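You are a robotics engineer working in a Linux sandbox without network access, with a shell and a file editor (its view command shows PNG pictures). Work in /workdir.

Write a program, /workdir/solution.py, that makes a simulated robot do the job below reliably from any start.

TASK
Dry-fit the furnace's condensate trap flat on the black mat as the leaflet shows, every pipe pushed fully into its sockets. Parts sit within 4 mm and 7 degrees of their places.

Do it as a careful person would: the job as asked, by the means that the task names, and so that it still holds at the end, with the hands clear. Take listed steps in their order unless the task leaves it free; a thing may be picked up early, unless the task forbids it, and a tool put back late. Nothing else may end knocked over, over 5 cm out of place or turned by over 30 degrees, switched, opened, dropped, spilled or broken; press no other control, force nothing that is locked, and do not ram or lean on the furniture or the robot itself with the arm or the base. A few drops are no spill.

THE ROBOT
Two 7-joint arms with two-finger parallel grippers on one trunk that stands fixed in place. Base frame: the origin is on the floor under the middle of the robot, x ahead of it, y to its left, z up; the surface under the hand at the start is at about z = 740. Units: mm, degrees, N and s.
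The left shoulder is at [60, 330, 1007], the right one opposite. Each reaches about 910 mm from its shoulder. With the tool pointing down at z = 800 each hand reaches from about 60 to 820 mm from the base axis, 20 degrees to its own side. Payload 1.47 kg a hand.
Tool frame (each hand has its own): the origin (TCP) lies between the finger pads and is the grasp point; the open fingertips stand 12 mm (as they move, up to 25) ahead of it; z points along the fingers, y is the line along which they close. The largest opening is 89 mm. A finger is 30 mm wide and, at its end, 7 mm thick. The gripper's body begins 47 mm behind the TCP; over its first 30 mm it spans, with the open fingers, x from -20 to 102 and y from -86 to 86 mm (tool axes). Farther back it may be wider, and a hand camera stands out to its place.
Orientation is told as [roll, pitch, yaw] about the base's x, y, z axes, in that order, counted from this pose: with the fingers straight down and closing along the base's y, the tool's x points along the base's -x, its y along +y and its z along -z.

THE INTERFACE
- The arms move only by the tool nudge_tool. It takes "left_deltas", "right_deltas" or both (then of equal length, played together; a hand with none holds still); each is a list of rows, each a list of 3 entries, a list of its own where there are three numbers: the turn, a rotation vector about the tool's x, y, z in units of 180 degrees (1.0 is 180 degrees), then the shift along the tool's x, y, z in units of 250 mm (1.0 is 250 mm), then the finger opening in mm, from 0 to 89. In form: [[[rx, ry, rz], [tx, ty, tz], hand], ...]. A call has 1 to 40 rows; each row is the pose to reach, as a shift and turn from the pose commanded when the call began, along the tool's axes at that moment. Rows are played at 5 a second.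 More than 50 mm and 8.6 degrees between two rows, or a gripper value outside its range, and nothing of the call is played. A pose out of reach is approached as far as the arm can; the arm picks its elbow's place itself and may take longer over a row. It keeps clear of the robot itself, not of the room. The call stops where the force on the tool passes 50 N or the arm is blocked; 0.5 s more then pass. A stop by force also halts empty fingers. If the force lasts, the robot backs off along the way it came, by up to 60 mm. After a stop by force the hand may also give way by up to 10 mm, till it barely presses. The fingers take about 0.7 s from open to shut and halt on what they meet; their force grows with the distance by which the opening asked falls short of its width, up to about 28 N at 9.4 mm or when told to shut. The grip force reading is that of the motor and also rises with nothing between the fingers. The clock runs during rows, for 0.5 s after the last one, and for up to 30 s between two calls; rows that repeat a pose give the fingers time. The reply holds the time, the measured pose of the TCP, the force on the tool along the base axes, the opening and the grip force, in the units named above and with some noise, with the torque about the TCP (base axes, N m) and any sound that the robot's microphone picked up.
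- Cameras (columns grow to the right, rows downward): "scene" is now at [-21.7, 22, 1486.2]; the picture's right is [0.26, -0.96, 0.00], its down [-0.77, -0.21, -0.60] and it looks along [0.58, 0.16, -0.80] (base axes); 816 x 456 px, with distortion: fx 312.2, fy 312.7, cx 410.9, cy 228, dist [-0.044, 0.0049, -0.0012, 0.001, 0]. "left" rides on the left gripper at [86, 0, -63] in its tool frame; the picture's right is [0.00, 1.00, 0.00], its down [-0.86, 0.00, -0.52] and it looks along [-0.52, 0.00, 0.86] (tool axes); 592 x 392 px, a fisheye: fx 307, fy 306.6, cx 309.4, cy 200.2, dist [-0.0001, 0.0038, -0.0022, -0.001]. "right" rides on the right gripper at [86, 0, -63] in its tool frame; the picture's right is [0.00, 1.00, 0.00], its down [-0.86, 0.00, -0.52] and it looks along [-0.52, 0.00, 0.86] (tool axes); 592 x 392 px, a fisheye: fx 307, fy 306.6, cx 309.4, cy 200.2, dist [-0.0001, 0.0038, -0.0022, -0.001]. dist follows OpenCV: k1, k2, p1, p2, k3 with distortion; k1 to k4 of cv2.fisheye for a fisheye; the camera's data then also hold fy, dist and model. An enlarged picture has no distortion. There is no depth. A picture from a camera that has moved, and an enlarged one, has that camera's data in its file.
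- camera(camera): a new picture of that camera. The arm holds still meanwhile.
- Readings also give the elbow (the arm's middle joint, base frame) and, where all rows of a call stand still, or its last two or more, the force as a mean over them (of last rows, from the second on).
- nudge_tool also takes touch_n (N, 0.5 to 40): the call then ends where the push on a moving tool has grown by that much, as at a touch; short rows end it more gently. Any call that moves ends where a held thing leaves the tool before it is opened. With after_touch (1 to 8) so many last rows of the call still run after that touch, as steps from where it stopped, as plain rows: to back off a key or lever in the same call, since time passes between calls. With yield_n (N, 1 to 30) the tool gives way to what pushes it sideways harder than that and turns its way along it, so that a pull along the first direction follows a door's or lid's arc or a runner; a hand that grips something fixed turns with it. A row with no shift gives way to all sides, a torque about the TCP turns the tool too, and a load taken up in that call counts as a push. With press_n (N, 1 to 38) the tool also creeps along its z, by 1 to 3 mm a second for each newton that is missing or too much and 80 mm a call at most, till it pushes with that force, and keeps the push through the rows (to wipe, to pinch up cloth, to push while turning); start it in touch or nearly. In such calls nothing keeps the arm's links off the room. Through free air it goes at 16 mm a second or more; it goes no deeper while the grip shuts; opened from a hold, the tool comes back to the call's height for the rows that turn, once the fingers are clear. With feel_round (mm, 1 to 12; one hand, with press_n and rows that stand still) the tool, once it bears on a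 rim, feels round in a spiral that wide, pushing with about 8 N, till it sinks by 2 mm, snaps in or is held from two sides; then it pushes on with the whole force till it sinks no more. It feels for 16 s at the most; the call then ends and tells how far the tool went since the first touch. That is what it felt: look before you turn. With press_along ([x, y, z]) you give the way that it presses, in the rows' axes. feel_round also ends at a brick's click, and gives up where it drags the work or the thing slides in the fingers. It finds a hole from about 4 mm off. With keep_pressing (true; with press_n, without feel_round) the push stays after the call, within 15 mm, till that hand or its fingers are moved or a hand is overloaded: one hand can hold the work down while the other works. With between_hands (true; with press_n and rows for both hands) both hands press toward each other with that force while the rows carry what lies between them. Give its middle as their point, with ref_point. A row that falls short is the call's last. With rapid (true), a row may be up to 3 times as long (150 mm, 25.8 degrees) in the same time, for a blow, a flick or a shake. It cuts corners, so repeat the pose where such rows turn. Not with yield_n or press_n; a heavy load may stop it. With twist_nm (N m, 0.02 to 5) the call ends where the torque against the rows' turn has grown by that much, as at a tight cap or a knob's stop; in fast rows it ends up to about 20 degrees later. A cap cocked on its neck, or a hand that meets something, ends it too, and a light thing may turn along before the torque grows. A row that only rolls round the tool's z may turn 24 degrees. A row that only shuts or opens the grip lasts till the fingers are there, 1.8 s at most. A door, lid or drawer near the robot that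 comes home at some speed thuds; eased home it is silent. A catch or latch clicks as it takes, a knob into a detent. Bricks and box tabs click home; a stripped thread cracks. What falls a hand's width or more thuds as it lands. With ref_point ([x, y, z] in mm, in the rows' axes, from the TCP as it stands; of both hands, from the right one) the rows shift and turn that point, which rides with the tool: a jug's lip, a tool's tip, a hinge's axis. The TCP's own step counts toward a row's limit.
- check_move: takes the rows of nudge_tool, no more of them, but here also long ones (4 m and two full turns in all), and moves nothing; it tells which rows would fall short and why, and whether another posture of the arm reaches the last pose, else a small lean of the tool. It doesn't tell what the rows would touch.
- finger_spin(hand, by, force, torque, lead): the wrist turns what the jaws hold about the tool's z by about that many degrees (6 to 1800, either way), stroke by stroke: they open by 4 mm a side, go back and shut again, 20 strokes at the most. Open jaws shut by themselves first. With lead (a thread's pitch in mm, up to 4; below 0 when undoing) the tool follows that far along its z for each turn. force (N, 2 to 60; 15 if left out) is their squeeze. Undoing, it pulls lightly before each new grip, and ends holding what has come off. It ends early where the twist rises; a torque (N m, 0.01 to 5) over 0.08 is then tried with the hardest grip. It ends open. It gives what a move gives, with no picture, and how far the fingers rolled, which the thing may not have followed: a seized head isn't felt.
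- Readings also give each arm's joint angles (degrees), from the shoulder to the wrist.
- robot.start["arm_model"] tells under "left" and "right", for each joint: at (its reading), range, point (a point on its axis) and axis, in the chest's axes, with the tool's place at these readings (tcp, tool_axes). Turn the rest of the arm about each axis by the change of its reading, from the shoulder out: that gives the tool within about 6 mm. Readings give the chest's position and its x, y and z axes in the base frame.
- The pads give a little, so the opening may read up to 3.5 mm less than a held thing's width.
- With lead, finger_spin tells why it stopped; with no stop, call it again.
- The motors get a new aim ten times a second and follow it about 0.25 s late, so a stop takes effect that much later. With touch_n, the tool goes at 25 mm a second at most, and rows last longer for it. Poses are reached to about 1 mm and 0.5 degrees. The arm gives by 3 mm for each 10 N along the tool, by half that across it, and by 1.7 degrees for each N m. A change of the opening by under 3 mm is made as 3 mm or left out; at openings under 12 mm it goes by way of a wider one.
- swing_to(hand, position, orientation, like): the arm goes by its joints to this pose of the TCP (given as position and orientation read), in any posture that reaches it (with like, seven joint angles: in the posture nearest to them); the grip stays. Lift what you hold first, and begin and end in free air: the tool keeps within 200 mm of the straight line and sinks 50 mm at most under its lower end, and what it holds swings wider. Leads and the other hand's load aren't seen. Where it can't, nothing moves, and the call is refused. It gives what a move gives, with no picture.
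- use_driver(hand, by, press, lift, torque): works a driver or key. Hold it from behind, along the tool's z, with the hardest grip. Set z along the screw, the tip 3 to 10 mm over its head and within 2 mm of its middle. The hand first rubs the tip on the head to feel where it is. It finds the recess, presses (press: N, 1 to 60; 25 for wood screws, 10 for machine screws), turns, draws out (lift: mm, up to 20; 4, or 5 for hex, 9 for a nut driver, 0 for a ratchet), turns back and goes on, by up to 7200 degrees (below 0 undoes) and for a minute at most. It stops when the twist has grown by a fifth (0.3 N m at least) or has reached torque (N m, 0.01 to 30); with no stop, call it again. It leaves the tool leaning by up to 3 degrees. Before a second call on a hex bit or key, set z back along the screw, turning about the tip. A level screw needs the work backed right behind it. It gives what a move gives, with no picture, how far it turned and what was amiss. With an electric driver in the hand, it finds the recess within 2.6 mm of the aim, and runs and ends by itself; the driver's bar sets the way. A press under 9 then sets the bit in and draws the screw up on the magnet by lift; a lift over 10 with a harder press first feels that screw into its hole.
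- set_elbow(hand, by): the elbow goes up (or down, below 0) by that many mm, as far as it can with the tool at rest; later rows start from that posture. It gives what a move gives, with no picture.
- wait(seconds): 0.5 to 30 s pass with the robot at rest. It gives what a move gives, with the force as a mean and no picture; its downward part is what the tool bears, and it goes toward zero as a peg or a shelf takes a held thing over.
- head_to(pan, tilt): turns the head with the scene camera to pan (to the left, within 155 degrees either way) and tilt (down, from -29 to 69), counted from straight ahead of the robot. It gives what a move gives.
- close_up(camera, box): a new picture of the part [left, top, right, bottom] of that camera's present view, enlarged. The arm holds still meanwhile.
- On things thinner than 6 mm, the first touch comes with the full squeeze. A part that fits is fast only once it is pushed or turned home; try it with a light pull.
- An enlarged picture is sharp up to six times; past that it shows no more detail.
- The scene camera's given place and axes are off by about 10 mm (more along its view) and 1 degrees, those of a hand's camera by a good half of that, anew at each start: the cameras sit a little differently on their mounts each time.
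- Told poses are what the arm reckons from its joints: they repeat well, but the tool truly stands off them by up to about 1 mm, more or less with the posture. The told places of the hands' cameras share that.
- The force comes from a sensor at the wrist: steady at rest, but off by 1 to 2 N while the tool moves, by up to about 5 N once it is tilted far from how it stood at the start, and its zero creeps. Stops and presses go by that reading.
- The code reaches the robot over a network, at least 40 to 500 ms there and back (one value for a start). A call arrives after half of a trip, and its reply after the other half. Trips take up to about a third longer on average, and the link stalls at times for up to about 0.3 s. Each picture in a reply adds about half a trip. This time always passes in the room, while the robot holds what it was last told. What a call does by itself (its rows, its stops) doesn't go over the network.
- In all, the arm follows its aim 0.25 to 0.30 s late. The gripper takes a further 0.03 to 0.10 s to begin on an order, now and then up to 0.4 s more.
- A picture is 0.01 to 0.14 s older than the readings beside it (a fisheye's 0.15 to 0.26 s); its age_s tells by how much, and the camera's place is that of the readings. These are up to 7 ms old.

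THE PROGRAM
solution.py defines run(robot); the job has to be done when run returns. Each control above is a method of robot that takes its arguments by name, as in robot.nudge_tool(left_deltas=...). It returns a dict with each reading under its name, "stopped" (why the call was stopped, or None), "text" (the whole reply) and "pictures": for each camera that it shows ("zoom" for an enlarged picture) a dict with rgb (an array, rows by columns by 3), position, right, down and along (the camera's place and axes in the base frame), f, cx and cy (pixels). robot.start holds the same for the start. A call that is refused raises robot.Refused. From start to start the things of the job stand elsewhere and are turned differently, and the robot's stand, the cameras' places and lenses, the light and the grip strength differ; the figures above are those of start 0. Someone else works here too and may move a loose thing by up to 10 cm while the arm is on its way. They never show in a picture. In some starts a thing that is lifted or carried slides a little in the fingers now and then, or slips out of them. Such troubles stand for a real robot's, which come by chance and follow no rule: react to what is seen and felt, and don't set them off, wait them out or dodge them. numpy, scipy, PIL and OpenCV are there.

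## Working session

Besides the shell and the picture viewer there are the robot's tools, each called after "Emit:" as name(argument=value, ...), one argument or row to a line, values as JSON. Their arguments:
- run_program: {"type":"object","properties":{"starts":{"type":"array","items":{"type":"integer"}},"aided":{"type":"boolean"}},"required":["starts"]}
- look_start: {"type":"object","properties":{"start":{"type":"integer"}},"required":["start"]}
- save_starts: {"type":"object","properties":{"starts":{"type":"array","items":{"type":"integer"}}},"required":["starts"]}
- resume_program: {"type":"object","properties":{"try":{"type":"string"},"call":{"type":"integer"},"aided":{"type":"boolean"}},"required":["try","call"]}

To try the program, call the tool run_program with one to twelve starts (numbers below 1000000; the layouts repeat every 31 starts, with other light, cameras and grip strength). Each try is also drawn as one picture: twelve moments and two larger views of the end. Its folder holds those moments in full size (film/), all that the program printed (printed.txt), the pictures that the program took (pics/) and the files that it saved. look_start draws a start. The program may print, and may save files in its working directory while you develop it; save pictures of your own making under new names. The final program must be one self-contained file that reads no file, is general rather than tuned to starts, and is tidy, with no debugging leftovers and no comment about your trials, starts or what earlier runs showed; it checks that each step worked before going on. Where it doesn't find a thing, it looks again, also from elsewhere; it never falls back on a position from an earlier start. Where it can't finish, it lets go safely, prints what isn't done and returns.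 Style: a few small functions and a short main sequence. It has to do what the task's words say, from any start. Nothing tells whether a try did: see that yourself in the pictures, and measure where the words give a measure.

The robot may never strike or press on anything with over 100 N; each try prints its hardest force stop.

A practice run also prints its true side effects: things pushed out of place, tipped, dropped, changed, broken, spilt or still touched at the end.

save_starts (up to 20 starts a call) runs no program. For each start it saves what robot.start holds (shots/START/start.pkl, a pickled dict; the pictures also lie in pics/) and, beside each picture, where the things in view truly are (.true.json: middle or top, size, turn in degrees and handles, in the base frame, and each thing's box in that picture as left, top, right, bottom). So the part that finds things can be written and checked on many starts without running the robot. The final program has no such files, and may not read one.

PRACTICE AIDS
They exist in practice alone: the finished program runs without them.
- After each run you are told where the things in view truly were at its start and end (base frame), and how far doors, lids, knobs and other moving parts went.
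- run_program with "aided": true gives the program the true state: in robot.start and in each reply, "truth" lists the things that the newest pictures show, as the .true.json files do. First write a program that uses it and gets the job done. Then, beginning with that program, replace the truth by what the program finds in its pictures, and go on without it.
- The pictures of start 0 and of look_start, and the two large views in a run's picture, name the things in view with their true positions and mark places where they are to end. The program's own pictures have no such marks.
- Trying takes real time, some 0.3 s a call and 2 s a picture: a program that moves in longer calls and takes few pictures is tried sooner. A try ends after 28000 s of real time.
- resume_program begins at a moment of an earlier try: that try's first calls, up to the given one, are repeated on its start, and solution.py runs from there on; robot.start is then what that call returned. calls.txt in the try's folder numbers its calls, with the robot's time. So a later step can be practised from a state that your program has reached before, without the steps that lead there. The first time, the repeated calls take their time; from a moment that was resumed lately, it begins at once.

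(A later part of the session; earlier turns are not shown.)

```bash
cd /workdir && cat p_geom.py p_vision.py
```

```text
"""Dry-fit the condensate trap on the mat, in the order of the leaflet's steps.

Every part is first laid on the mat in front of its socket and measured there. One hand then
slides it in to the stop while the other backs the trap, and a picture tells whether it sits.
Lengths are in mm and angles in degrees. A pose on the mat is an array (x, y, yaw).
"""
from collections import namedtuple
from contextlib import suppress
from dataclasses import dataclass, replace
from functools import cache
from itertools import chain, islice, product

import cv2
import numpy as np
from scipy.ndimage import distance_transform_edt, gaussian_filter1d, map_coordinates
from scipy.optimize import least_squares
from scipy.spatial.transform import Rotation

MAT_Z = 740.0
PIPE_R, FITTING_R = 13.0, 16.6
AXIS_Z = MAT_Z + FITTING_R
SOCKET_DEPTH = 19.0


# ---------------------------------------------------------------- geometry

def wrap(angle):
    return (angle + 180) % 360 - 180


def unit(angle):
    return np.array([np.cos(np.radians(angle)), np.sin(np.radians(angle))])


def bearing(vector):
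    return np.degrees(np.arctan2(vector[1], vector[0]))


def turn(axes, angles):
    return Rotation.from_euler(axes, angles, degrees=True).as_matrix()


def frame(position, axes=np.eye(3)):
    pose = np.eye(4)
    pose[:3, :3], pose[:3, 3] = axes, position
    return pose


def transform(pose, points):
    """Points given relative to a pose on the mat, in the base frame; heights are kept."""
    points = np.array(points, float)
    points[..., :2] = pose[:2] + points[..., :2] @ np.array([unit(pose[2]), unit(pose[2] + 90)])
    return points


def compose(pose, local):
    return transform(pose, local) + (0, 0, pose[2])


def invert(pose):
    return compose(np.array([0, 0, -pose[2]]), (-pose[0], -pose[1], 0))


# ---------------------------------------------------------------- the parts

def ring(centre, direction, radius):
    angles = np.linspace(0, 2 * np.pi, 40, endpoint=False)
    across = np.outer(np.cos(angles), unit(direction + 90))
    return np.c_[np.array(centre) + radius * across, radius * np.sin(angles)]


def tube(direction, *stations):
    """A convex body of revolution, from (distance along its axis, radius) pairs."""
    return np.vstack([ring(at * unit(direction), direction, radius) for at, radius in stations])


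def barrel(direction, start, end, radius=FITTING_R):
    return tube(direction, (start, radius), (end, radius))


# pieces: convex bodies about the axis; twin: the turn after which it looks the same;
# grips, for carrying, the best balanced first: (x, y, direction in which the fingers close, width);
# handle: how far ahead of its origin the part is gripped while it is pushed home;
# pitches: the angles, front end down, at which it can come to rest, about the line of its first grip
Kind = namedtuple("Kind", "pieces radius colour twin grips handle pitches", defaults=[(0,)])


def pipe(length, colour):
    spots = sorted({0, length / 2 - 20, 20 - length / 2}, key=abs)
    return Kind([barrel(0, -length / 2, length / 2, PIPE_R)], PIPE_R, colour, 180,
                [(x, 0, 90, 26) for x in spots] + [(0, 0, 0, length)] * (length < 70), -12)


def tee(colour):
    return Kind([barrel(90, -36, 36), barrel(0, 0, 36)], FITTING_R, colour, 360,
                [(9.7, 0, 0, 52.6), (0, 0, 90, 72)], -36)


def elbow():
    bend = [ring(10 - 10 * unit(a), a + 90, 16) for a in range(0, 91, 15)]
    bend = np.vstack(bend + [ring((17, 0), 0, 16), ring((0, 17), 90, 16)])
    return Kind([bend, barrel(0, 17, 36), barrel(90, 17, 36)], FITTING_R, "white", 360,
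                [(9.7, 9.7, 135, 74.4), (10.4, 10.4, 45, 45.5)], 35, (0, -31, -61, -89))


def end_fitting(pieces, colour, pitches):
    """A cap, adapter or barb: its mouth is at x = -12."""
    length = max(piece[:, 0].max() for piece in pieces) + 12
    return Kind(pieces, FITTING_R, colour, 360, [(0, 0, 90, 33), (length / 2 - 12, 0, 0, length)], 0, pitches)


KINDS = {
    "grey tee": tee("grey"),
    "white tee": tee("white"),
    "elbow": elbow(),
    "long pipe": pipe(130, "red"),
    "medium pipe": pipe(90, "blue"),
    "short pipe": pipe(60, "white"),
    "cap": end_fitting([tube(0, (-12, FITTING_R), (9.3, FITTING_R), (12, 13.5))], "white", (0, 90)),
    "adapter": end_fitting([barrel(0, -12, 15.5), barrel(0, 15, 33, 12.8)], "white", (0, -90)),
    "barb": end_fitting([barrel(0, -12, 12), tube(0, (11, 8), (30, 8), (36, 7))], "orange", (0, 20, -90)),
}


@cache
def resting(kind, pitch):
    """The pieces of a part that rests at this pitch, the height of its origin, and the turn that tips it so."""
    hinge = unit(KINDS[kind].grips[0][2])
    tipping = Rotation.from_rotvec(np.r_[pitch * hinge, 0], degrees=True)
    pieces = [tipping.apply(piece) for piece in KINDS[kind].pieces]
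    return pieces, MAT_Z - np.vstack(pieces)[:, 2].min(), tipping


@dataclass(eq=False)
class Part:
    kind: str
    pose: np.ndarray
    fitted: bool = False
    pitch: int = 0
    support: float = 0.0
    merit: float = 0.0

    def height(self):
        return AXIS_Z if self.fitted else resting(self.kind, self.pitch)[1]

    def pieces(self):
        return [transform(self.pose, piece) + (0, 0, self.height()) for piece in resting(self.kind, self.pitch)[0]]

    def point(self, x, y):
        """Where a point of the part's middle plane lies."""
        return transform(self.pose, resting(self.kind, self.pitch)[2].apply((x, y, 0))) + (0, 0, self.height())

    def at(self, pose):
        return Part(self.kind, np.array(pose, float), self.fitted, self.pitch)


# ---------------------------------------------------------------- seeing

class View:
    """A picture of a hand camera, with the camera's pose corrected by a mounting error."""

    def __init__(self, picture, mounting=np.zeros(6)):
        self.picture = picture
        self.rgb = cv2.GaussianBlur(picture["rgb"].astype(np.float32), (0, 0), 0.6)
        self.light = 0.5 * (self.rgb.max(axis=2) + self.rgb.mean(axis=2))
        self.mount(mounting)

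    def mount(self, error):
        told = np.column_stack([self.picture[key] for key in ("right", "down", "along")])
        self.eye = self.picture["position"] + told @ error[:3]
        self.axes = told @ Rotation.from_rotvec(error[3:], degrees=True).as_matrix()

    def pixels(self, xy, z):
        ray = (np.concatenate([xy, np.full_like(xy[..., :1], z)], -1) - self.eye) @ self.axes
        radial = np.hypot(ray[..., 0], ray[..., 1]) + 1e-9
        angle = np.arctan2(radial, ray[..., 2])
        scale = angle * np.polyval([*self.picture["dist"][3::-1], 1], angle ** 2) / radial
        return (self.picture["cx"] + self.picture["f"] * scale * ray[..., 0],
                self.picture["cy"] + self.picture["fy"] * scale * ray[..., 1])

    def sample(self, image, xy, z=AXIS_Z):
        col, row = self.pixels(xy, z)
        return cv2.remap(image, col.astype(np.float32), row.astype(np.float32), cv2.INTER_LINEAR)

    def shows(self, xy, z=AXIS_Z):
        """Whether points lie in the picture, clear of its dark corners and the open fingers."""
        col, row = self.pixels(xy, z)
        rows, cols = self.light.shape
        aside, below = np.abs(col - self.picture["cx"]), row - self.picture["cy"]
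        fingers = (below > 45) & (aside > 92) & (aside < 135 + below) | (below > 150)
        return ((col > 3) & (col < cols - 4) & (row > 3) & (row < rows - 4)
                & (np.hypot(aside, below) < 300) & ~fingers)

    def flatten(self, points, z=AXIS_Z):
        """Where the rays through the points meet the level z."""
        scale = (z - self.eye[2]) / (points[..., 2:] - self.eye[2])
        return self.eye[:2] + (points[..., :2] - self.eye[:2]) * scale

    def slant(self, xy):
        return np.degrees(np.arctan2(np.linalg.norm(xy - self.eye[:2], axis=-1), self.eye[2] - AXIS_Z))

    def holds(self, part, slant):
        """Whether the picture shows the whole part, from no more than this slant."""
        return self.slant(part.pose[:2]) < slant and self.shows(self.flatten(np.vstack(part.pieces()))).all()


def hull(view, piece):
    """The corners of a convex piece's outline, and the outward normal of each side."""
    flat = view.flatten(piece)
    order = cv2.convexHull(flat.astype(np.float32), returnPoints=False)[:, 0]
    corners = flat[order]
    sides = np.roll(corners, -1, 0) - corners
    lengths = np.linalg.norm(sides, axis=1) + 1e-9
    return corners, sides[:, ::-1] * (1, -1) / lengths[:, None], lengths


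def outline(view, parts, others=()):
    """Points, 2 mm apart, and normals of the parts' joint outline where it shows against the mat."""
    own = [hull(view, piece) for part in parts for piece in part.pieces()]
    hulls = own + [hull(view, piece) for part in others for piece in part.pieces()]
    points, normals, source = [], [], []
    for index, (corners, side_normals, lengths) in enumerate(own):
        ends = np.r_[0, np.cumsum(lengths)]
        along = np.arange(1, ends[-1], 2.0)
        closed = np.vstack([corners, corners[:1]])
        points.append(np.column_stack([np.interp(along, ends, axis) for axis in closed.T]))
        normals.append(side_normals[np.searchsorted(ends, along) - 1])
        source.append(np.full(len(along), index))
    points, normals, source = map(np.concatenate, (points, normals, source))
    probes = points + 1.5 * normals
    keep = view.shows(probes)
    for index, (corners, side_normals, _) in enumerate(hulls):
        outside = (probes @ side_normals.T - np.sum(corners * side_normals, 1)).max(axis=1) > 0
        keep &= outside | (source == index)
    return points[keep], normals[keep]


def edges(view, points, normals, reach):
    """The offset along each normal to the nearest clear drop in brightness, and its contrast."""
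    offsets = np.arange(-reach - 1, reach + 1.01, 0.25)
    profile = view.sample(view.light, points[:, None] + offsets[:, None] * normals[:, None])
    drop = -gaussian_filter1d(profile, 1.5, axis=1, order=1) * 4
    merit = np.sqrt(np.maximum(drop, 0)) * np.exp(-0.35 * (offsets / reach) ** 2)
    peaks = (drop[:, 1:-1] >= drop[:, :-2]) & (drop[:, 1:-1] > drop[:, 2:])
    best = 1 + np.argmax(merit[:, 1:-1] * peaks, axis=1)
    before, at, after = (drop[np.arange(len(best)), best + k] for k in (-1, 0, 1))
    shift = np.clip(0.5 * (before - after) / np.minimum(before - 2 * at + after, -1e-6), -0.5, 0.5)
    pixel = np.linalg.norm(np.r_[points.mean(0), AXIS_Z] - view.eye) / view.picture["f"]
    contrast = at * peaks.any(axis=1) * pixel / np.median(profile[:, -1] + 5)
    return offsets[best] + 0.25 * shift, contrast


Fit = namedtuple("Fit", "motion support merit")


def fit(view, parts, others=(), wide=False):
    """The motion on the mat that lays the parts' outline, as one body, on the picture's edges.

    support is the share of the outline that then lies on an edge; merit grows with the length of
    that share, and falls with the rest and with a misfit in size.
    """
    motion = np.zeros(3)
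    for reach in (12,) * wide + (8, 5, 3, 2, 1.5):
        points, normals = outline(view, [part.at(compose(motion, part.pose)) for part in parts], others)
        if len(points) < 20:
            return Fit(motion, 0.0, 0.0)
        offsets, contrast = edges(view, points, normals, reach)
        centre = points.mean(0)
        arm = points - centre
        design = np.c_[normals, (arm[:, 0] * normals[:, 1] - arm[:, 1] * normals[:, 0]) / 30, np.ones(len(arm))]
        step = np.zeros(4)
        for scale in (reach, reach / 2, reach / 4, reach / 4):
            weight = np.clip(contrast / 0.1, 0, 1) / (1 + ((offsets - design @ step) / scale) ** 2)
            step = np.linalg.solve(design.T * weight @ design + np.diag([0.2, 0.2, 0.2, 8]),
                                   design.T * weight @ offsets)
        about_centre = compose(np.r_[centre + step[:2], np.degrees(step[2] / 30)], np.r_[-centre, 0])
        motion = compose(about_centre, motion)
    support = np.mean((np.abs(offsets - design @ step) < 1.0) & (contrast > 0.03))
    return Fit(motion, support, 2 * len(points) * (3 * support - 2 - step[3] ** 2 / 2) + 30)


def colour_of(view, part):
    """The colour of a part's top at its middle, where the pipes have their bands."""
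    def top(x, y):
        spots = transform(part.pose, [(x + dx, y + dy, 0) for dx in (-2, 0, 2) for dy in (-3, 0, 3)])
        spots[:, 2] = part.height() + KINDS[part.kind].radius
        return np.median(view.sample(view.rgb, view.flatten(spots)[None])[0], axis=0)

    around = part.pose[:2] + np.array([r * unit(a) for r in (50, 65) for a in range(0, 360, 10)])
    mat = view.sample(view.rgb, around[None])[0][view.shows(around)]
    red, green, blue = top(*((4, 4) if part.kind == "elbow" else (0, 0))) / np.percentile(mat, 40, axis=0)
    if blue > 1.5 * red:
        return "blue"
    if red > 1.6 * blue:
        return "orange" if green > 1.3 * blue else "red"
    return "white" if green > 3.15 else "grey"


def footprint(pieces, origin, shape, cell):
    """The pieces seen from straight above, on a grid whose rows run along x."""
    image = np.zeros(shape, np.uint8)
    for piece in pieces:
        corners = np.round((piece[:, 1::-1] - origin[::-1]) / cell * 8).astype(np.int32)
        cv2.fillConvexPoly(image, cv2.convexHull(corners), 1, shift=3)
    return image


def grid(origin, shape, cell):
    return origin + cell * np.stack(np.indices(shape), -1)


def top_view(view, cell=2.5):
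    """A grid on the mat under the camera, and how clearly each cell is lighter than the mat."""
    half = int(1.1 * (view.eye[2] - AXIS_Z) / cell)
    xy = grid(view.eye[:2] - half * cell, (2 * half, 2 * half), cell)
    shown = view.shows(xy)
    light = view.sample(view.light, xy)
    level = np.percentile(light[shown], 30)
    mat = np.where(shown, np.minimum(light, 1.5 * level), level) * 100 / level
    mat = cv2.medianBlur(mat.astype(np.uint8), 45) * level / 100
    return xy, (np.clip((light / mat - 1.1) / 0.25, 0, 1) * shown).astype(np.float32)


def matches(top, pieces, yaws, cell=2.5):
    """Rough poses at which a shape lies on what is lighter than the mat."""
    xy, lighter = top
    half = int((np.linalg.norm(np.vstack(pieces)[:, :2], axis=1).max() + 12) / cell)
    scores = []
    for yaw in yaws:
        turned = [transform(np.array([0, 0, yaw]), piece) for piece in pieces]
        body = footprint(turned, np.full(2, -half * cell), (2 * half + 1,) * 2, cell)
        away = distance_transform_edt(1 - body) * cell
        border = (away > 2) & (away < 9)
        scores.append(cv2.filter2D(lighter, -1, body / body.sum() - border / border.sum()))
    best, which = np.max(scores, axis=0), np.argmax(scores, axis=0)
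    peaks = np.argwhere((best > 0.36) & (best == cv2.dilate(best, np.ones((11, 11)))))
    return [np.r_[xy[row, col], yaws[which[row, col]]] for row, col in peaks]


def overlap(first, second):
    if np.linalg.norm(first.pose[:2] - second.pose[:2]) > 130:
        return False
    origin = first.pose[:2] - 80
    one, other = (footprint(part.pieces(), origin, (80, 80), 2) for part in (first, second))
    return np.sum(one & other) * 4 > 160


def disjoint(parts, taken=()):
    """Those of the parts, best first, that lie neither on a better one nor on a taken one."""
    chosen = []
    for part in sorted(parts, key=lambda part: -part.merit):
        if not any(overlap(part, other) for other in [*taken, *chosen]):
            chosen.append(part)
    return chosen


def refine(view, part, others=(), wide=False):
    """The part laid on the picture's edges."""
    motion, support, merit = fit(view, [part], others, wide)
    return replace(part, pose=compose(motion, part.pose), support=support, merit=merit)


def recognised(view, part):
    """Whether a picture bears a part out. Grey may be a bore or a shadow on white; it only tells the tees apart."""
    if part.support < 0.62 or not view.holds(part, 37):
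        return False
    seen, colour = colour_of(view, part), KINDS[part.kind].colour
    return seen == colour or (seen, colour) == ("grey", "white") and not part.kind.endswith("tee")


def detect(view, known=()):
    """The loose parts that a picture shows whole."""
    top, found = top_view(view), []
    for name, kind in KINDS.items():
        for pitch in kind.pitches:
            upright = abs(pitch) == 90
            spins = {"cap": (0, 45, 90, 135), "adapter": (0, 180)}.get(name, (0,))[:1 if upright else None]
            for pose in matches(top, resting(name, pitch)[0], np.arange(0, 1 if upright else kind.twin, 15)):
                if view.slant(pose[:2]) < 39 and disjoint([Part(name, pose)], known):
                    found += [refine(view, Part(name, pose + (0, 0, spin), pitch=pitch), known) for spin in spins]
    return disjoint([part for part in found if recognised(view, part)])


def faces_open_end(view, cap):
    """Whether the cap's end toward the camera is its mouth: a bore is lit below and dark above."""
    end = 12 * np.sign((view.eye[:2] - cap.pose[:2]) @ unit(cap.pose[2]))

    def brightness(heights):
        spots = transform(cap.pose, [(end, y, AXIS_Z + z) for y in (-4, 0, 4) for z in heights])
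        return np.median(view.sample(view.light, view.flatten(spots)[None]))

    return brightness((-10, -8, -6)) > brightness((2, 4, 6))


def calibrate(views):
    """The camera's mounting error that makes the views agree on where the parts are."""
    seen = [(view, part) for view in views for part in detect(view) if part.support > 0.85]
    rays = [(np.r_[part.pose[:2], part.height()] - view.eye) @ view.axes for view, part in seen]
    kinds = np.array([part.kind for _, part in seen])
    alike = np.triu(kinds[:, None] == kinds, 1)

    def offsets(error):
        for view in views:
            view.mount(error)
        spots = np.array([view.flatten(view.eye + view.axes @ ray, part.height())
                          for (view, part), ray in zip(seen, rays)]).reshape(-1, 2)
        return spots[:, None] - spots

    def misfit(error, pairs, scale):
        apart = offsets(error)[pairs].ravel()
        return np.r_[apart / (1 + (apart / scale) ** 2) ** 0.25, 0.6 * error / (5, 5, 8, 0.5, 0.5, 0.5)]

    error = np.zeros(6)
    for gate, scale in ((45, 3), (12, 1), (3, 0.7)):
        pairs = alike & (np.linalg.norm(offsets(error), axis=2) < gate)
        error = least_squares(misfit, error, args=(pairs, scale)).x
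    offsets(error)
    return error
```

```bash
cd /workdir && cat p_arm.py p_plan.py
```

```text
# ---------------------------------------------------------------- the hands
# A hand's pose is an array (x, y, z, heading, lean). The heading points to the camera's side,
# and a positive lean tips the gripper's body that way.

DOWN = np.diag([-1.0, 1.0, -1.0])
CAMERA = np.array([86.0, 0.0, -63.0])
FINGER_HALF_WIDTH, FINGER_THICKNESS = 15.0, 13.0
REST_POSTURE = [-10, -28, -5, 138, -2, 70, -14]
BODY = np.array([(x, y * side, z) for side in (1, -1) for x, y, z in (
    (-15, 30, 25), (15, 30, 25), (-20, 86, -47), (20, 86, -47), (110, 25, -47), (115, 25, -90),
    (-57, 40, -93), (-45, 45, -250), (45, 45, -250))], float)


class Trouble(Exception):
    """A step did not go as planned."""


def tool_axes(pose):
    return turn("z", pose[3] - 180) @ DOWN @ turn("y", -pose[4])


def tool_points(pose, points):
    return pose[:3] + points @ tool_axes(pose).T


def wrist(pose):
    return tool_points(pose, np.array([0, 0, -247.0]))


def raised(pose, height):
    return pose + (0, 0, height, 0, 0)


def shifted(pose, offset):
    return pose + np.r_[offset, 0, 0, 0]


def low_pose(spot, height, heading, lean, opening, gap=2.0):
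    """The pose with the fingertips just over the mat and the fingers' middle through a point."""
    tip = np.interp(opening, [26, 33, 45, 53, 60, 70, 89], [25.5, 25, 23.8, 22.6, 21.4, 19.2, 12.5])
    tilt = np.radians(lean)
    z = MAT_Z + gap + tip * np.cos(tilt) + FINGER_HALF_WIDTH * abs(np.sin(tilt))
    return np.r_[spot + unit(heading) * (z - height) * np.tan(tilt), z, heading, lean]


def camera_pose(eye, heading, lean):
    pose = np.r_[eye, heading, lean].astype(float)
    pose[:3] -= tool_axes(pose) @ CAMERA
    return pose


class Hand:
    def __init__(self, robot, readings, name):
        self.robot, self.readings, self.name = robot, readings, name
        self.side = 1 if name == "left" else -1
        self.shoulder = np.array([60.0, 330.0 * self.side, 1007.0])
        self.rest = np.array([380.0, 420.0 * self.side, 1000.0, 0.0, 0.0])
        self.opening = 89.0
        self.mounting = np.zeros(6)
        self.source = None  # where it last took hold of a part

    def read(self, name):
        return np.array(self.readings[f"{self.name}_{name}"], float)

    def axes(self):
        return turn("xyz", self.read("orientation")) @ DOWN

    def pose(self):
        axes = self.axes()
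        return np.r_[self.read("position"), bearing(axes[:, 1]) + 90, bearing(-axes[2, ::-2])]

    def twist(self, pose):
        """The wrist's turn from pointing the camera away from the shoulder."""
        return wrap(pose[3] - bearing(pose[:2] - self.shoulder[:2]))

    def slack(self, pose):
        """How much farther the arm could stretch."""
        arm = wrist(pose) - self.shoulder
        return 648 - np.hypot(np.linalg.norm(arm[:2]) - 76, arm[2])

    def between(self, start, goal, step=45):
        """Poses on the straight way, with the wrist turning the way that does not wind it up."""
        change = goal - start
        swing = bearing(goal[:2] - self.shoulder[:2]) - bearing(start[:2] - self.shoulder[:2])
        change[3] = self.twist(goal) - self.twist(start) + swing
        count = int(max(np.linalg.norm(change[:3]) / step, np.hypot(*change[3:]) / 7.5)) + 1
        return [start + change * k / count for k in range(1, count + 1)]

    def play(self, rows, **options):
        rows = [[list(map(float, spin)), list(map(float, shift)), float(self.opening)] for spin, shift in rows]
        self.readings.update(self.robot.nudge_tool(**{f"{self.name}_deltas": rows}, **options))
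        if self.readings["stopped"] and "touch_n" not in options:
            raise Trouble(f"the {self.name} hand was stopped: {self.readings['stopped']}")

    def move(self, *goals, opening=None, step=45, settle=0, **options):
        self.opening = self.opening if opening is None else opening
        path = [self.pose()]
        for goal in goals:
            path += self.between(path[-1], goal, step)
        path = path[1:] + path[-1:] * settle
        for first in range(0, len(path), 40):
            position, axes = self.read("position"), self.axes()
            self.play([(Rotation.from_matrix(axes.T @ tool_axes(pose)).as_rotvec() / np.pi,
                        (pose[:3] - position) @ axes / 250) for pose in path[first:first + 40]], **options)
            if self.readings["stopped"]:
                break
        if "touch_n" not in options and np.linalg.norm(self.read("position") - goals[-1][:3]) > 12:
            raise Trouble(f"the {self.name} hand did not reach its goal")

    def trim(self, goal):
        """Take out what is left between the hand and its goal, half at a time."""
        for _ in range(4):
            error = self.pose() - goal
            error[3] = wrap(error[3])
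            if np.linalg.norm(error[:3]) < 0.65 and abs(error[3]) < 0.4:
                return
            self.move(goal + error / 2, settle=2)

    def shift(self, offset, settle=2):
        """Move on from the commanded pose, so that a push that is already there is kept."""
        count = int(np.linalg.norm(offset) / 5) + 1
        steps = [min(k / count, 1) for k in range(1, count + 1 + settle)]
        self.play([(np.zeros(3), share * offset @ self.axes() / 250) for share in steps])

    def set_opening(self, opening):
        self.opening = opening
        self.shift(np.zeros(3), settle=1)

    def holds(self, width):
        return abs(self.read("opening") - width + 1) < 4.5 and self.read("gripper_force") > 8

    def unwind(self):
        """Swing to the rest pose, in a posture that leaves every joint room to turn."""
        if np.abs(self.read("joint angles") - REST_POSTURE).max() > 25:
            with suppress(self.robot.Refused):
                self.readings.update(self.robot.swing_to(
                    hand=self.name, position=self.rest[:3].tolist(), orientation=[0, 0, -180], like=REST_POSTURE))

    def picture(self):
        return View(self.robot.camera(camera=self.name)["pictures"][self.name], self.mounting)


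# ---------------------------------------------------------------- the leaflet's steps
# In the trap's frame: where each part sits, the number of the step whose part takes it, the way it
# is pushed, and the spot at the far end of that straight run where the other hand backs it.

Step = namedtuple("Step", "kind place host push backstop")
STEPS = [
    Step("grey tee", (0, 0, 90), None, 0, (36, 0)),
    Step("long pipe", (-82, 0, 0), 0, 0, (36, 0)),
    Step("elbow", (-164, 0, -90), 1, 0, (36, 0)),
    Step("short pipe", (-164, -47, 90), 2, 90, (-164, 13.2)),
    Step("elbow", (-164, -94, 0), 3, 90, (-164, 13.2)),
    Step("medium pipe", (-102, -94, 0), 4, 180, (-177.2, -94)),
    Step("white tee", (-40, -94, -90), 5, 180, (-177.2, -94)),
    Step("short pipe", (-40, -141, -90), 6, 90, (-40, -77.4)),
    Step("medium pipe", (22, -94, 0), 6, 180, (-177.2, -94)),
    Step("short pipe", (0, 47, 90), 0, -90, (0, -16.6)),
    Step("short pipe", (47, 0, 0), 0, 180, (-177.2, 0)),
    Step("adapter", (0, 70, 90), 9, -90, (0, -16.6)),
    Step("cap", (70, 0, 0), 10, 180, (-177.2, 0)),
    Step("barb", (-40, -164, -90), 7, 90, (-40, -77.4)),
]
RUN_ENDS = [STEPS[number] for number in (4, 8, 11, 12, 13)]
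TRAP_MIDDLE = (-50, -48)
STAGING_GAP = SOCKET_DEPTH + 11
PLAY = 0.042  # the slope at which a pipe hangs in its socket, unless its end rests on the mat
PINCH_AT = 22.0  # how far behind its free end a pipe is gripped to tip it level


def seated(trap, step, gap=0.0):
    """The step's part in the trap, or drawn out of its seat by gap."""
    back = np.r_[gap * unit(step.push), 0]
    return Part(step.kind, compose(trap, step.place - back), fitted=gap < SOCKET_DEPTH)


def frame_of(part, step):
    """The pose that the trap would have if this part of a step sat exactly in its place."""
    return compose(part.pose, invert(np.array(step.place, float)))


def host_of(step):
    return None if step.host is None else STEPS[step.host]


def is_pipe(step):
    return step.kind.endswith("pipe")


def line_of(part, step):
    """The pose of a step's part, turned to face the way that it is pushed."""
    return part.pose + (0, 0, step.push - step.place[2])


def ends(step):
    """How far the step's part reaches behind and ahead of its origin, along the push."""
    along = np.vstack(seated(np.zeros(3), step).pieces())[:, :2] @ unit(step.push)
    return np.array([along.min(), along.max()]) - step.place[:2] @ unit(step.push)


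def on_line(trap, step, along):
    """The point that lies this far ahead of the step's seat."""
    return transform(line_of(seated(trap, step), step), (along, 0))


def offset(trap, step, part):
    """How far a part lies out of its seat, to the left of it, and turned from it."""
    along, aside, spin = compose(invert(line_of(seated(trap, step), step)), line_of(part, step))
    return np.array([-along, aside, wrap(spin)])


# ---------------------------------------------------------------- planning

LIFT = 45.0


class Table:
    """A map of the mat, and of the leaflet and whatever else stands behind it."""
    ORIGIN, SHAPE, CELL = np.array([220.0, -800.0]), (340, 640), 2.5

    def __init__(self, views):
        xy = grid(self.ORIGIN, self.SHAPE, self.CELL)
        dark, seen = np.zeros((2, *self.SHAPE))
        for view in views:
            light, shown = view.sample(view.light, xy, MAT_Z), view.shows(xy, MAT_Z)
            dark += shown & (light < 1.5 * np.percentile(light[shown & (view.slant(xy) < 35)], 35))
            seen += shown
        beside_robot = np.abs(np.abs(xy[0, :, 1]) - 290) < 160
        share = dark[:, beside_robot].sum(axis=1) / (seen[:, beside_robot].sum(axis=1) + 1)
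        self.near_edge = xy[np.argmax(gaussian_filter1d(share, 2, order=1)[:120]), 0, 0]
        labels = cv2.connectedComponents(np.uint8(2 * dark >= seen))[1]
        mat = np.uint8(labels == np.argmax(np.bincount(labels[labels > 0])))
        mat = cv2.morphologyEx(mat, cv2.MORPH_CLOSE, np.ones((27, 27)))
        mat = cv2.morphologyEx(np.pad(mat, 1), cv2.MORPH_OPEN, np.ones((41, 41)))[1:-1, 1:-1] > 0
        behind = xy[:, 0, 0] > self.near_edge + 180
        self.from_edge = distance_transform_edt(mat & (xy[..., 0] >= self.near_edge)) * self.CELL
        wall = ~mat & np.outer(behind, self.from_edge[np.argmax(behind)] > 60)
        wall = cv2.dilate(np.uint8(wall), np.ones((1, 15)))
        self.from_wall = (distance_transform_edt(1 - wall) - wall.cumsum(axis=0)) * self.CELL

    def read(self, image, points):
        return map_coordinates(image, ((points[:, :2] - self.ORIGIN) / self.CELL).T, order=1, mode="nearest")

    def on_mat(self, part):
        """How far the part lies inside the mat's rim."""
        return self.read(self.from_edge, np.vstack(part.pieces())).min()

    def headroom(self, pose):
        """How far a hand stays from the leaflet, which leans back."""
        points = tool_points(pose, BODY)
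        return (self.read(self.from_wall, points) + 0.4 * (points[:, 2] - MAT_Z)).min()

    def room(self, parts):
        """A function that tells how far each of some points lies from these parts."""
        taken = footprint([piece for part in parts for piece in part.pieces()], self.ORIGIN, self.SHAPE, self.CELL)
        distances = cv2.distanceTransform(1 - taken, cv2.DIST_L2, 5) * self.CELL
        return lambda points: self.read(distances, points)

    def strain(self, hand, pose):
        """A cost that grows as a pose nears the arm's limits or the leaflet, and is infinite beyond."""
        twist = hand.twist(pose)
        margins = np.array([hand.slack(pose) - 8, 2 * (160 - abs(twist)), 2 * (40 - pose[4] * unit(twist)[0]),
                            2 * (self.headroom(pose) - 6)])
        return np.inf if margins.min() < 0 else np.sum(np.maximum(40 - margins, 0) ** 2) / 40


def finger_points(pose, opening):
    """The outline of the fingers up to the height of the parts."""
    return tool_points(pose, np.array([(x, side * (opening / 2 + y), z) for side in (1, -1) for z in (24, -8)
                                       for x in (-15, 0, 15) for y in (0, FINGER_THICKNESS)]))


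def pick_and_place(part, goal, grip, flip, lean):
    """The hand's poses that take a part and lay it down. A tipped one is turned back till it will settle flat."""
    x, y, closing, width = grip
    back = round(np.clip(0.85 * part.pitch, -70, 70))
    poses, depths = [], []
    for state, tilt in (part, lean), (Part(part.kind, goal, pitch=part.pitch - back), lean + back * np.sign(flip)):
        held = state.point(x, y)
        poses.append(low_pose(held[:2], held[2], state.pose[2] + closing + flip, tilt, width))
        depths.append((poses[-1][2] - held[2]) / unit(tilt)[0])
    return [np.r_[tool_points(pose, np.array([0, 0, depth - max(depths)])), pose[3:]]
            for pose, depth in zip(poses, depths)]


Carry = namedtuple("Carry", "cost hand width pick place goal")


def carries(table, hands, part, goal, room):
    """The ways to take a part and lay it down at a pose, best first."""
    kind, ways = KINDS[part.kind], []
    grips = kind.grips[:1 if part.pitch else None]
    for grip, flip, lean, twin in product(grips, (90, -90), (0, -10, 10, -20, 20, -28), range(0, 360, kind.twin)):
        pick, place = pick_and_place(part, goal + (0, 0, twin), grip, flip, lean)
        gaps = np.array([room(finger_points(pose, grip[3] + 12)).min() for pose in (pick, place)])
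        if gaps.min() < 1 or not -50 <= place[4] <= 20:
            continue
        for hand in hands:
            strain = table.strain(hand, pick) + table.strain(hand, place) + 3 * np.maximum(8 - gaps, 0).sum()
            effort = abs(hand.twist(place) - hand.twist(pick)) / 20 - hand.slack(pick) / 30
            cost = strain + effort + abs(place[4]) + 15 * grips.index(grip)
            ways.append(Carry(cost, hand, grip[3], pick, place, goal))
    return sorted((way for way in ways if np.isfinite(way.cost)), key=lambda way: way.cost)


def righting(table, hands, part, room):
    """The best way to tip a part level and lay it down close by. One that stands on end has no direction."""
    spins = [(0, 0, spin) for spin in (range(0, 360, 45) if abs(part.pitch) == 90 else (0,))]
    goals = islice(free_poses(table, Part(part.kind, part.pose), room, part.pose[:2]), 40)
    ways = [way for goal in goals for spin in spins
            for way in carries(table, hands, part.at(part.pose + spin), goal + spin, room)]
    return min(ways, key=lambda way: way.cost, default=None)


def detour(table, way, room):
    """A stop between pick and place that leads round the other parts rather than over them."""
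    hand, middle = way.hand, raised((way.pick + way.place) / 2, LIFT)
    twist = (hand.twist(way.pick) + hand.twist(way.place)) / 2

    def cost(stop):
        legs = [np.linspace(end[:2], stop[:2], 30) for end in (way.pick, way.place)]
        lengths = [np.linalg.norm(leg[-1] - leg[0]) * (1 + 8 * np.mean(room(leg) < 30)) for leg in legs]
        return sum(lengths) + np.ptp(lengths) / 100 + table.strain(hand, stop)

    spots = grid(middle[:2] - 240, (17, 17), 30).reshape(-1, 2)
    spots = [middle[:2], *spots[table.read(table.from_edge, spots) > 70]]
    return min((np.r_[spot, middle[2], bearing(spot - hand.shoulder[:2]) + twist, middle[4]] for spot in spots),
               key=cost)


def free_poses(table, part, room, near):
    """Poses on the mat with room all round the part, the nearest first."""
    spots = grid(np.array([table.near_edge + 60, -520]), (12, 36), 30).reshape(-1, 2)
    for spot in sorted(spots, key=lambda spot: np.linalg.norm(spot - near)):
        for spin in (0, 45, -45, 90, -90):
            laid = part.at(np.r_[spot, part.pose[2] + spin])
            if table.on_mat(laid) > 40 and room(np.vstack([*laid.pieces(), laid.pose])).min() > 30:
                yield laid.pose


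def reach_toward(pose, way):
    """How far the gripper's body stands out from the TCP along a way on the mat."""
    return ((tool_points(pose, BODY)[:, :2] - pose[:2]) @ way).max()


def from_arm(hand, pose, point):
    """How far a point lies from the line of an arm, seen from above."""
    line = np.linspace(hand.shoulder, wrist(pose), 60)
    return np.linalg.norm((line - point)[:, :2], axis=1).min()


class Joint(namedtuple("Joint", "step pusher holder flip lean hold_flip hold_lean")):
    """Which hand does what at a step, and how it stands."""

    def heading(self, trap):
        return trap[2] + self.step.push + self.flip

    def grip(self, part):
        """The pusher's pose across the part's axis."""
        line, kind = line_of(part, self.step), KINDS[part.kind]
        return low_pose(transform(line, (kind.handle, 0)), part.height(), line[2] + self.flip, self.lean,
                        2 * kind.radius)

    def backing(self, trap, clearance=0.0):
        """The holder's pose with the sides of its fingers at the backstop."""
        push = trap[2] + self.step.push
        behind = FINGER_HALF_WIDTH / np.cos(np.radians(self.hold_lean)) + clearance
        return low_pose(transform(trap, self.step.backstop) + behind * unit(push), AXIS_Z,
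                        push + self.hold_flip, self.hold_lean, 0)

    def pinch(self, pipe, level=False):
        """The pusher's grip behind the free end of the host pipe: as it sags, or with the pipe tipped level."""
        host = host_of(self.step)
        line, (rear, front) = line_of(pipe, host), ends(host)
        pose = low_pose(transform(line, (rear + PINCH_AT, 0)), AXIS_Z, line[2] + self.flip, 0, 2 * PIPE_R)
        slope = level * min(PLAY, (FITTING_R - PIPE_R) / (front - rear))
        return pose + (0, 0, slope * (front - rear - PINCH_AT), 0, np.degrees(slope) * unit(self.flip)[0])


def plan_joint(table, hands, trap, step):
    """The roles and postures that keep the hands farthest from each other and from their limits."""
    way = unit(trap[2] + step.push)

    def cost(joint):
        grip, hold = joint.grip(seated(trap, step)), joint.backing(trap)
        apart = (hold[:2] - grip[:2]) @ way - reach_toward(grip, way) - reach_toward(hold, -way)
        if apart < 12 or (grip[1] - hold[1]) * joint.pusher.side < -60:
            return np.inf
        poses = [joint.grip(seated(trap, step, STAGING_GAP))]
        if host_of(step) and not is_pipe(step):
            poses.append(joint.pinch(seated(trap, host_of(step))))
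        strain = sum(table.strain(joint.pusher, pose) for pose in poses) + table.strain(joint.holder, hold)
        passing = min(from_arm(joint.pusher, grip, wrist(hold)), from_arm(joint.holder, hold, wrist(grip)))
        crowding = 1.5 * max(45 - apart, 0) + 3 * max(110 - passing, 0)
        return strain + crowding + abs(joint.lean) + 2 * abs(joint.hold_lean)

    postures = list(product((180, 0), (0, 8, -8, 16), (0, 180), (0, 9, -9)))
    best = min((Joint(step, *pair, *posture) for pair in (hands, hands[::-1]) for posture in postures), key=cost)
    if np.isinf(cost(best)):
        raise Trouble("the hands cannot both get at the joint")
    return best
```

```bash
cd /workdir && sed -n 1,330p p_job.py
```

```text
# ---------------------------------------------------------------- moving about and looking

CLEAR_Z = 812.0
CLOSE_UP, OVERVIEW = 180.0, 340.0
SURVEY = [((580, 430, 1120), 90, -20), ((580, 230, 1120), 90, -20), ((560, 280, 1080), 0, -15),
          ((580, 370, 1080), -90, -12), ((580, 90, 1120), -90, -20)]


class Cell:
    """The robot's hands, and what is known of the table, the loose parts and the trap."""

    def __init__(self, robot):
        readings = dict(robot.start)
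        self.hands = [Hand(robot, readings, name) for name in ("left", "right")]
        self.table = None
        self.trap = None
        self.loose = []
        self.laid = {}  # the part of each step, once it lies in its seat or in front of it
        self.todo = list(STEPS)
        self.threaded = None  # the step whose fitting has just had its pipe drawn into it

    def home(self):
        """Where the trap is built: as near as leaves room for the first elbow at the mat's edge."""
        return np.array([max(self.table.near_edge + 220, 520), 45, 0])

    def hand_for(self, spot):
        return self.hands[int(spot[1] < 0)]

    def partner(self, hand):
        return self.hands[hand is self.hands[0]]

    def others(self, part):
        return [other for other in [*self.laid.values(), *self.loose] if other is not part]

    def nearest(self, part, reach):
        """The loose part of the same kind that lies nearest to this one, if there is one within reach."""
        def distance(other):
            return np.linalg.norm(other.pose[:2] - part.pose[:2])

        return min((other for other in self.loose if other.kind == part.kind and distance(other) < reach),
                   key=distance, default=None)

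    def note(self, views):
        """Bring the list of loose parts up to date with these pictures."""
        laid = list(self.laid.values())
        kept = disjoint([part for part in self.loose if not any(view.holds(part, 30) for view in views)], laid)
        seen = [part for view in views for part in detect(view, laid) if self.table.on_mat(part) > 4]
        self.loose = kept + disjoint(seen, laid + kept)

    def forget(self, step):
        """Take a step, and those that build on it, as not done."""
        self.laid.pop(step, None)
        self.todo = [other for other in STEPS if other == step or other in self.todo]
        for other in STEPS:
            if host_of(other) == step:
                self.forget(other)


def rise(hand):
    if hand.pose()[2] < CLEAR_Z - 6:
        hand.move(raised(hand.pose(), CLEAR_Z - hand.pose()[2]), step=25)


def travel(cell, hand, goal, **options):
    """Go to a pose above the parts, round the leaflet if it is in the way."""
    rise(hand)
    start = hand.pose()
    for limit in (np.inf, *range(800, 399, -50)):
        route = [start, *(np.r_[min(pose[0], limit), pose[1:]] for pose in (start, goal)), goal]
        if all(cell.table.headroom(pose) > 4 for pose in hand.between(*route[1:3], 20)[:-1]):
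            break
    stops = [pose for before, pose in zip(route, route[1:]) if not np.array_equal(before, pose)]
    hand.move(*stops or [goal], **options)


def beside(cell, hand, pose):
    """A pose to this hand's side of another, where it can turn without touching the other hand."""
    poses = [pose + (back, 120 * hand.side, 30, 0, 0) for back in (0, -40)]
    return min(poses, key=lambda pose: cell.table.strain(hand, pose))


def withdraw(cell, hand):
    rise(hand)
    if np.linalg.norm(hand.read("position") - cell.partner(hand).read("position")) < 340:
        hand.move(beside(cell, hand, hand.pose()))


def park(cell, hand):
    if np.linalg.norm(hand.read("position") - hand.rest[:3]) > 20:
        withdraw(cell, hand)
        travel(cell, hand, hand.rest)
        hand.unwind()


def lower(hand, pose, short=3):
    """Come down on a pose from above, slowly enough to stop at a touch, which may come this much early."""
    hand.move(pose, touch_n=12)
    left = hand.read("position")[2] - pose[2]
    if left > short:
        raise Trouble(f"the {hand.name} hand met something on its way down")
    hand.trim(raised(pose, left * (left > 3)))


def take(cell, hand, pose, width):
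    travel(cell, hand, raised(pose, LIFT), opening=min(width + 12, 89))
    lower(hand, pose)
    hand.source = pose
    hand.set_opening(width - 12)
    if not hand.holds(width):
        raise Trouble(f"the {hand.name} hand did not get a grip")


def release(hand):
    hand.set_opening(min(hand.read("opening") + 13, 89))


def look(cell, hand, spot, heading, height=CLOSE_UP, aside=25.0, swings=range(-165, 181, 15)):
    """A picture of a spot, from the camera's heading or the nearest to it that the arm can manage."""
    def option(swing, lean, pull):
        eye = spot + aside * unit(heading + swing) + pull * unit(bearing(hand.shoulder[:2] - spot))
        pose = camera_pose(np.r_[eye, AXIS_Z + height], heading + swing, lean)
        return abs(swing) / 3 + abs(lean + 15) + 1.5 * pull + cell.table.strain(hand, pose), pose

    cost, pose = min((option(*choice) for choice in product(swings, (-15, -5, -25), (0, 35, 70))),
                     key=lambda way: way[0])
    if np.isinf(cost):
        raise Trouble(f"the {hand.name} hand cannot get a view")
    park(cell, cell.partner(hand))
    travel(cell, hand, pose, settle=5, opening=89)
    return hand.picture()


def overview(hand):
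    views = []
    for (x, y, z), heading, lean in SURVEY:
        hand.move(camera_pose((x, y * hand.side, z), heading * hand.side, lean), settle=5, opening=89)
        views.append(hand.picture())
    hand.move(hand.rest)
    hand.unwind()
    return views


def survey(cell):
    """Map the table and the parts, and find how each hand's camera sits."""
    for hand in cell.hands:
        hand.unwind()
        hand.move(hand.rest)
    views = {hand: overview(hand) for hand in cell.hands}
    for hand in cell.hands:
        hand.mounting = calibrate(views[hand])
    every = [view for own in views.values() for view in own]
    cell.table = Table(every)
    cell.note(every)
    for hand in cell.hands:
        mark = min(cell.loose, key=lambda part: np.linalg.norm(part.pose[:2] - (500, 250 * hand.side)))
        views[hand] += [look(cell, hand, mark.pose[:2], heading) for heading in (90, 0, -90)]
        hand.mounting = calibrate(views[hand])


def examine(cell, hand, part, heading):
    """The part as it lies now, seen from close by."""
    for swing in (0, 90, -90):
        cell.note([look(cell, hand, part.pose[:2], heading + swing)])
        if seen := cell.nearest(part, 40):
            if seen.pitch:
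                raise Trouble(f"the {part.kind} does not lie flat")
            return orient_cap(cell, hand, seen) if part.kind == "cap" else seen
        cell.note([look(cell, hand, part.pose[:2], heading + swing, OVERVIEW)])
        if not cell.nearest(part, 250):
            break
        part = cell.nearest(part, 250)
    raise Trouble(f"the {part.kind} is not where it was")


def orient_cap(cell, hand, cap):
    """The cap's outline is much the same either way round, so look into one of its ends."""
    view = look(cell, hand, cap.pose[:2], cap.pose[2], 160, aside=125, swings=(0, 180, 20, -20, 160, 200))
    seen = refine(view, cap, cell.others(cap))
    mouth_faces_camera = (view.eye[:2] - cap.pose[:2]) @ unit(cap.pose[2]) < 0
    if faces_open_end(view, seen) != mouth_faces_camera:
        cap.pose[2] += 180
    return cap


# ---------------------------------------------------------------- fetching

def confirm(cell, hand, part, pose):
    """A last look, from just above the grip, that a part still lies where it was seen."""
    travel(cell, hand, raised(pose, LIFT), opening=89, settle=5)
    seen = refine(hand.picture(), part, cell.others(part))
    if seen.support < 0.5 or np.linalg.norm(seen.pose[:2] - part.pose[:2]) > 10:
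        raise Trouble(f"the {part.kind} has moved")


def carry(cell, part, way):
    hand = way.hand
    park(cell, cell.partner(hand))
    stops = detour(cell.table, way, cell.table.room(cell.others(part))), raised(way.place, LIFT)
    if not part.pitch:
        confirm(cell, hand, part, way.pick)
    take(cell, hand, way.pick, way.width)
    hand.move(raised(way.pick, LIFT), step=20)
    for stop in stops:
        travel(cell, hand, stop, step=35)
    lower(hand, raised(way.place, 0.5), short=12)
    if not hand.holds(way.width):
        raise Trouble(f"the {part.kind} slipped out")
    part.pose, part.pitch = way.goal.copy(), 0
    release(hand)
    hand.move(raised(way.place, LIFT), step=25)


def shove(cell, part):
    """Push a part that leaves the fingers no room out into the open."""
    table, room = cell.table, cell.table.room(cell.others(part))
    body = np.vstack(part.pieces())[:, :2]

    def stroke(hand, way, side):
        rear = body.mean(0) + (np.min((body - body.mean(0)) @ unit(way)) - 22) * unit(way)
        start, end = (low_pose(rear + reach * unit(way), AXIS_Z, way + side, 0, 0) for reach in (0, 55))
        after = [body + reach * unit(way) for reach in (10, 25, 45)]
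        free = room(finger_points(start, 0)).min() > 2 and table.read(table.from_edge, after[-1]).min() > 30
        gain = sum(min(room(points).min(), 30) for points in after) if free else -np.inf
        return table.strain(hand, start) + table.strain(hand, end) + 5 * (side % 180 == 0) - 3 * gain, hand, start, end

    cost, hand, start, end = min((stroke(*choice) for choice in product(cell.hands, range(0, 360, 15), range(0, 360, 90))),
                                 key=lambda way: way[0])
    if np.isinf(cost):
        raise Trouble(f"no way to move the {part.kind}")
    park(cell, cell.partner(hand))
    travel(cell, hand, raised(start, LIFT), opening=0)
    lower(hand, start)
    hand.move(end, step=4)
    part.pose[:2] += 0.8 * (end - start)[:2]


def level(cell, spot):
    """Look closely at a spot, and lay flat the part that is tipped up there."""
    for _ in range(6):
        cell.note([look(cell, cell.hand_for(spot), spot, 0)])
        part = next((part for part in cell.loose if part.pitch and np.linalg.norm(part.pose[:2] - spot) < 60), None)
        if not part:
            return
        if way := righting(cell.table, cell.hands, part, cell.table.room(cell.others(part))):
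            carry(cell, part, way)
            park(cell, way.hand)
        else:
            shove(cell, part)
        spot = part.pose[:2]


def search(cell):
    """Look over the whole mat again, and see that every loose part lies flat."""
    for hand in cell.hands:
        park(cell, hand)
    cell.note([view for hand in cell.hands for view in overview(hand)])
    for spot in [part.pose[:2] for part in cell.loose if part.pitch]:
        level(cell, spot)


def route(cell, part, goals):
    """How to carry the part: to a goal if possible, else to a stop on the way to one."""
    table, room = cell.table, cell.table.room(cell.others(part))
    stops = (stop for goal in goals[:1]
             for stop in islice(free_poses(table, part, room, (part.pose[:2] + 2 * goal[:2]) / 3), 300)
             if carries(table, cell.hands, part.at(stop), goal, room))
    return next((way for pose in chain(goals, stops) for way in carries(table, cell.hands, part, pose, room)), None)


def bring(cell, part, goals):
    """Lay the part at one of these poses."""
    for _ in range(5):
        way = route(cell, part, goals)
        part = examine(cell, way.hand if way else cell.hand_for(part.pose), part, way.pick[3] if way else 0)
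        if way := route(cell, part, goals):
            carry(cell, part, way)
            if any(way.goal is goal for goal in goals):
                return part
        else:
            shove(cell, part)
    raise Trouble(f"the {part.kind} did not get to its place")


def lane(trap, step):
    """Points that cover the space which a step needs for its part and the fingers."""
    rear = ends(step)[0] - STAGING_GAP - 30
    front = np.subtract(step.backstop, step.place[:2]) @ unit(step.push) + 55
    points = grid(np.array([rear, -55]), (int((front - rear) / 5), 23), 5).reshape(-1, 2)
    return transform(line_of(seated(trap, step), step), points)


def in_the_way(cell, step):
    points = lane(cell.trap, step)
    return [part for part in cell.loose if cell.table.room([part])(points).min() < 2]


def set_aside(cell, part):
    """Lay a part where none of the steps needs the space."""
    lanes = np.vstack([lane(cell.trap, step) for step in STEPS])
    room = cell.table.room(cell.others(part))
    poses = (pose for pose in free_poses(cell.table, part, room, part.pose[:2])
             if np.linalg.norm(lanes - pose[:2], axis=1).min() > 75)
    bring(cell, part, list(islice(poses, 20)))


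def stage(cell, step, gap):
    """Clear the step's lane and lay its part there, this far in front of its seat."""
    goal = seated(cell.trap, step, gap).pose
    if all(part.kind != step.kind for part in cell.loose):
        search(cell)
    for _ in range(8):
        blocking = in_the_way(cell, step)
        stock = [part for part in cell.loose if part.kind == step.kind]
        if not stock:
            raise Trouble(f"the {step.kind} is not to be seen")
        part = min(stock, key=lambda part: (part.support < 0.8, part not in blocking,
                                            np.linalg.norm(part.pose[:2] - goal[:2])))
        blocking = [other for other in blocking if other is not part]
        if not blocking:
            return bring(cell, part, [goal])
        set_aside(cell, blocking[0])
    raise Trouble(f"no room for the {step.kind}")


# ---------------------------------------------------------------- measuring the trap

def trap_motion(cell, view):
    """How the joined parts have moved as a whole: a little, or else to anywhere in the picture."""
    joined, staged = ([part for part in cell.laid.values() if part.fitted == state] for state in (True, False))
    near = fit(view, joined, staged, wide=True)
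```

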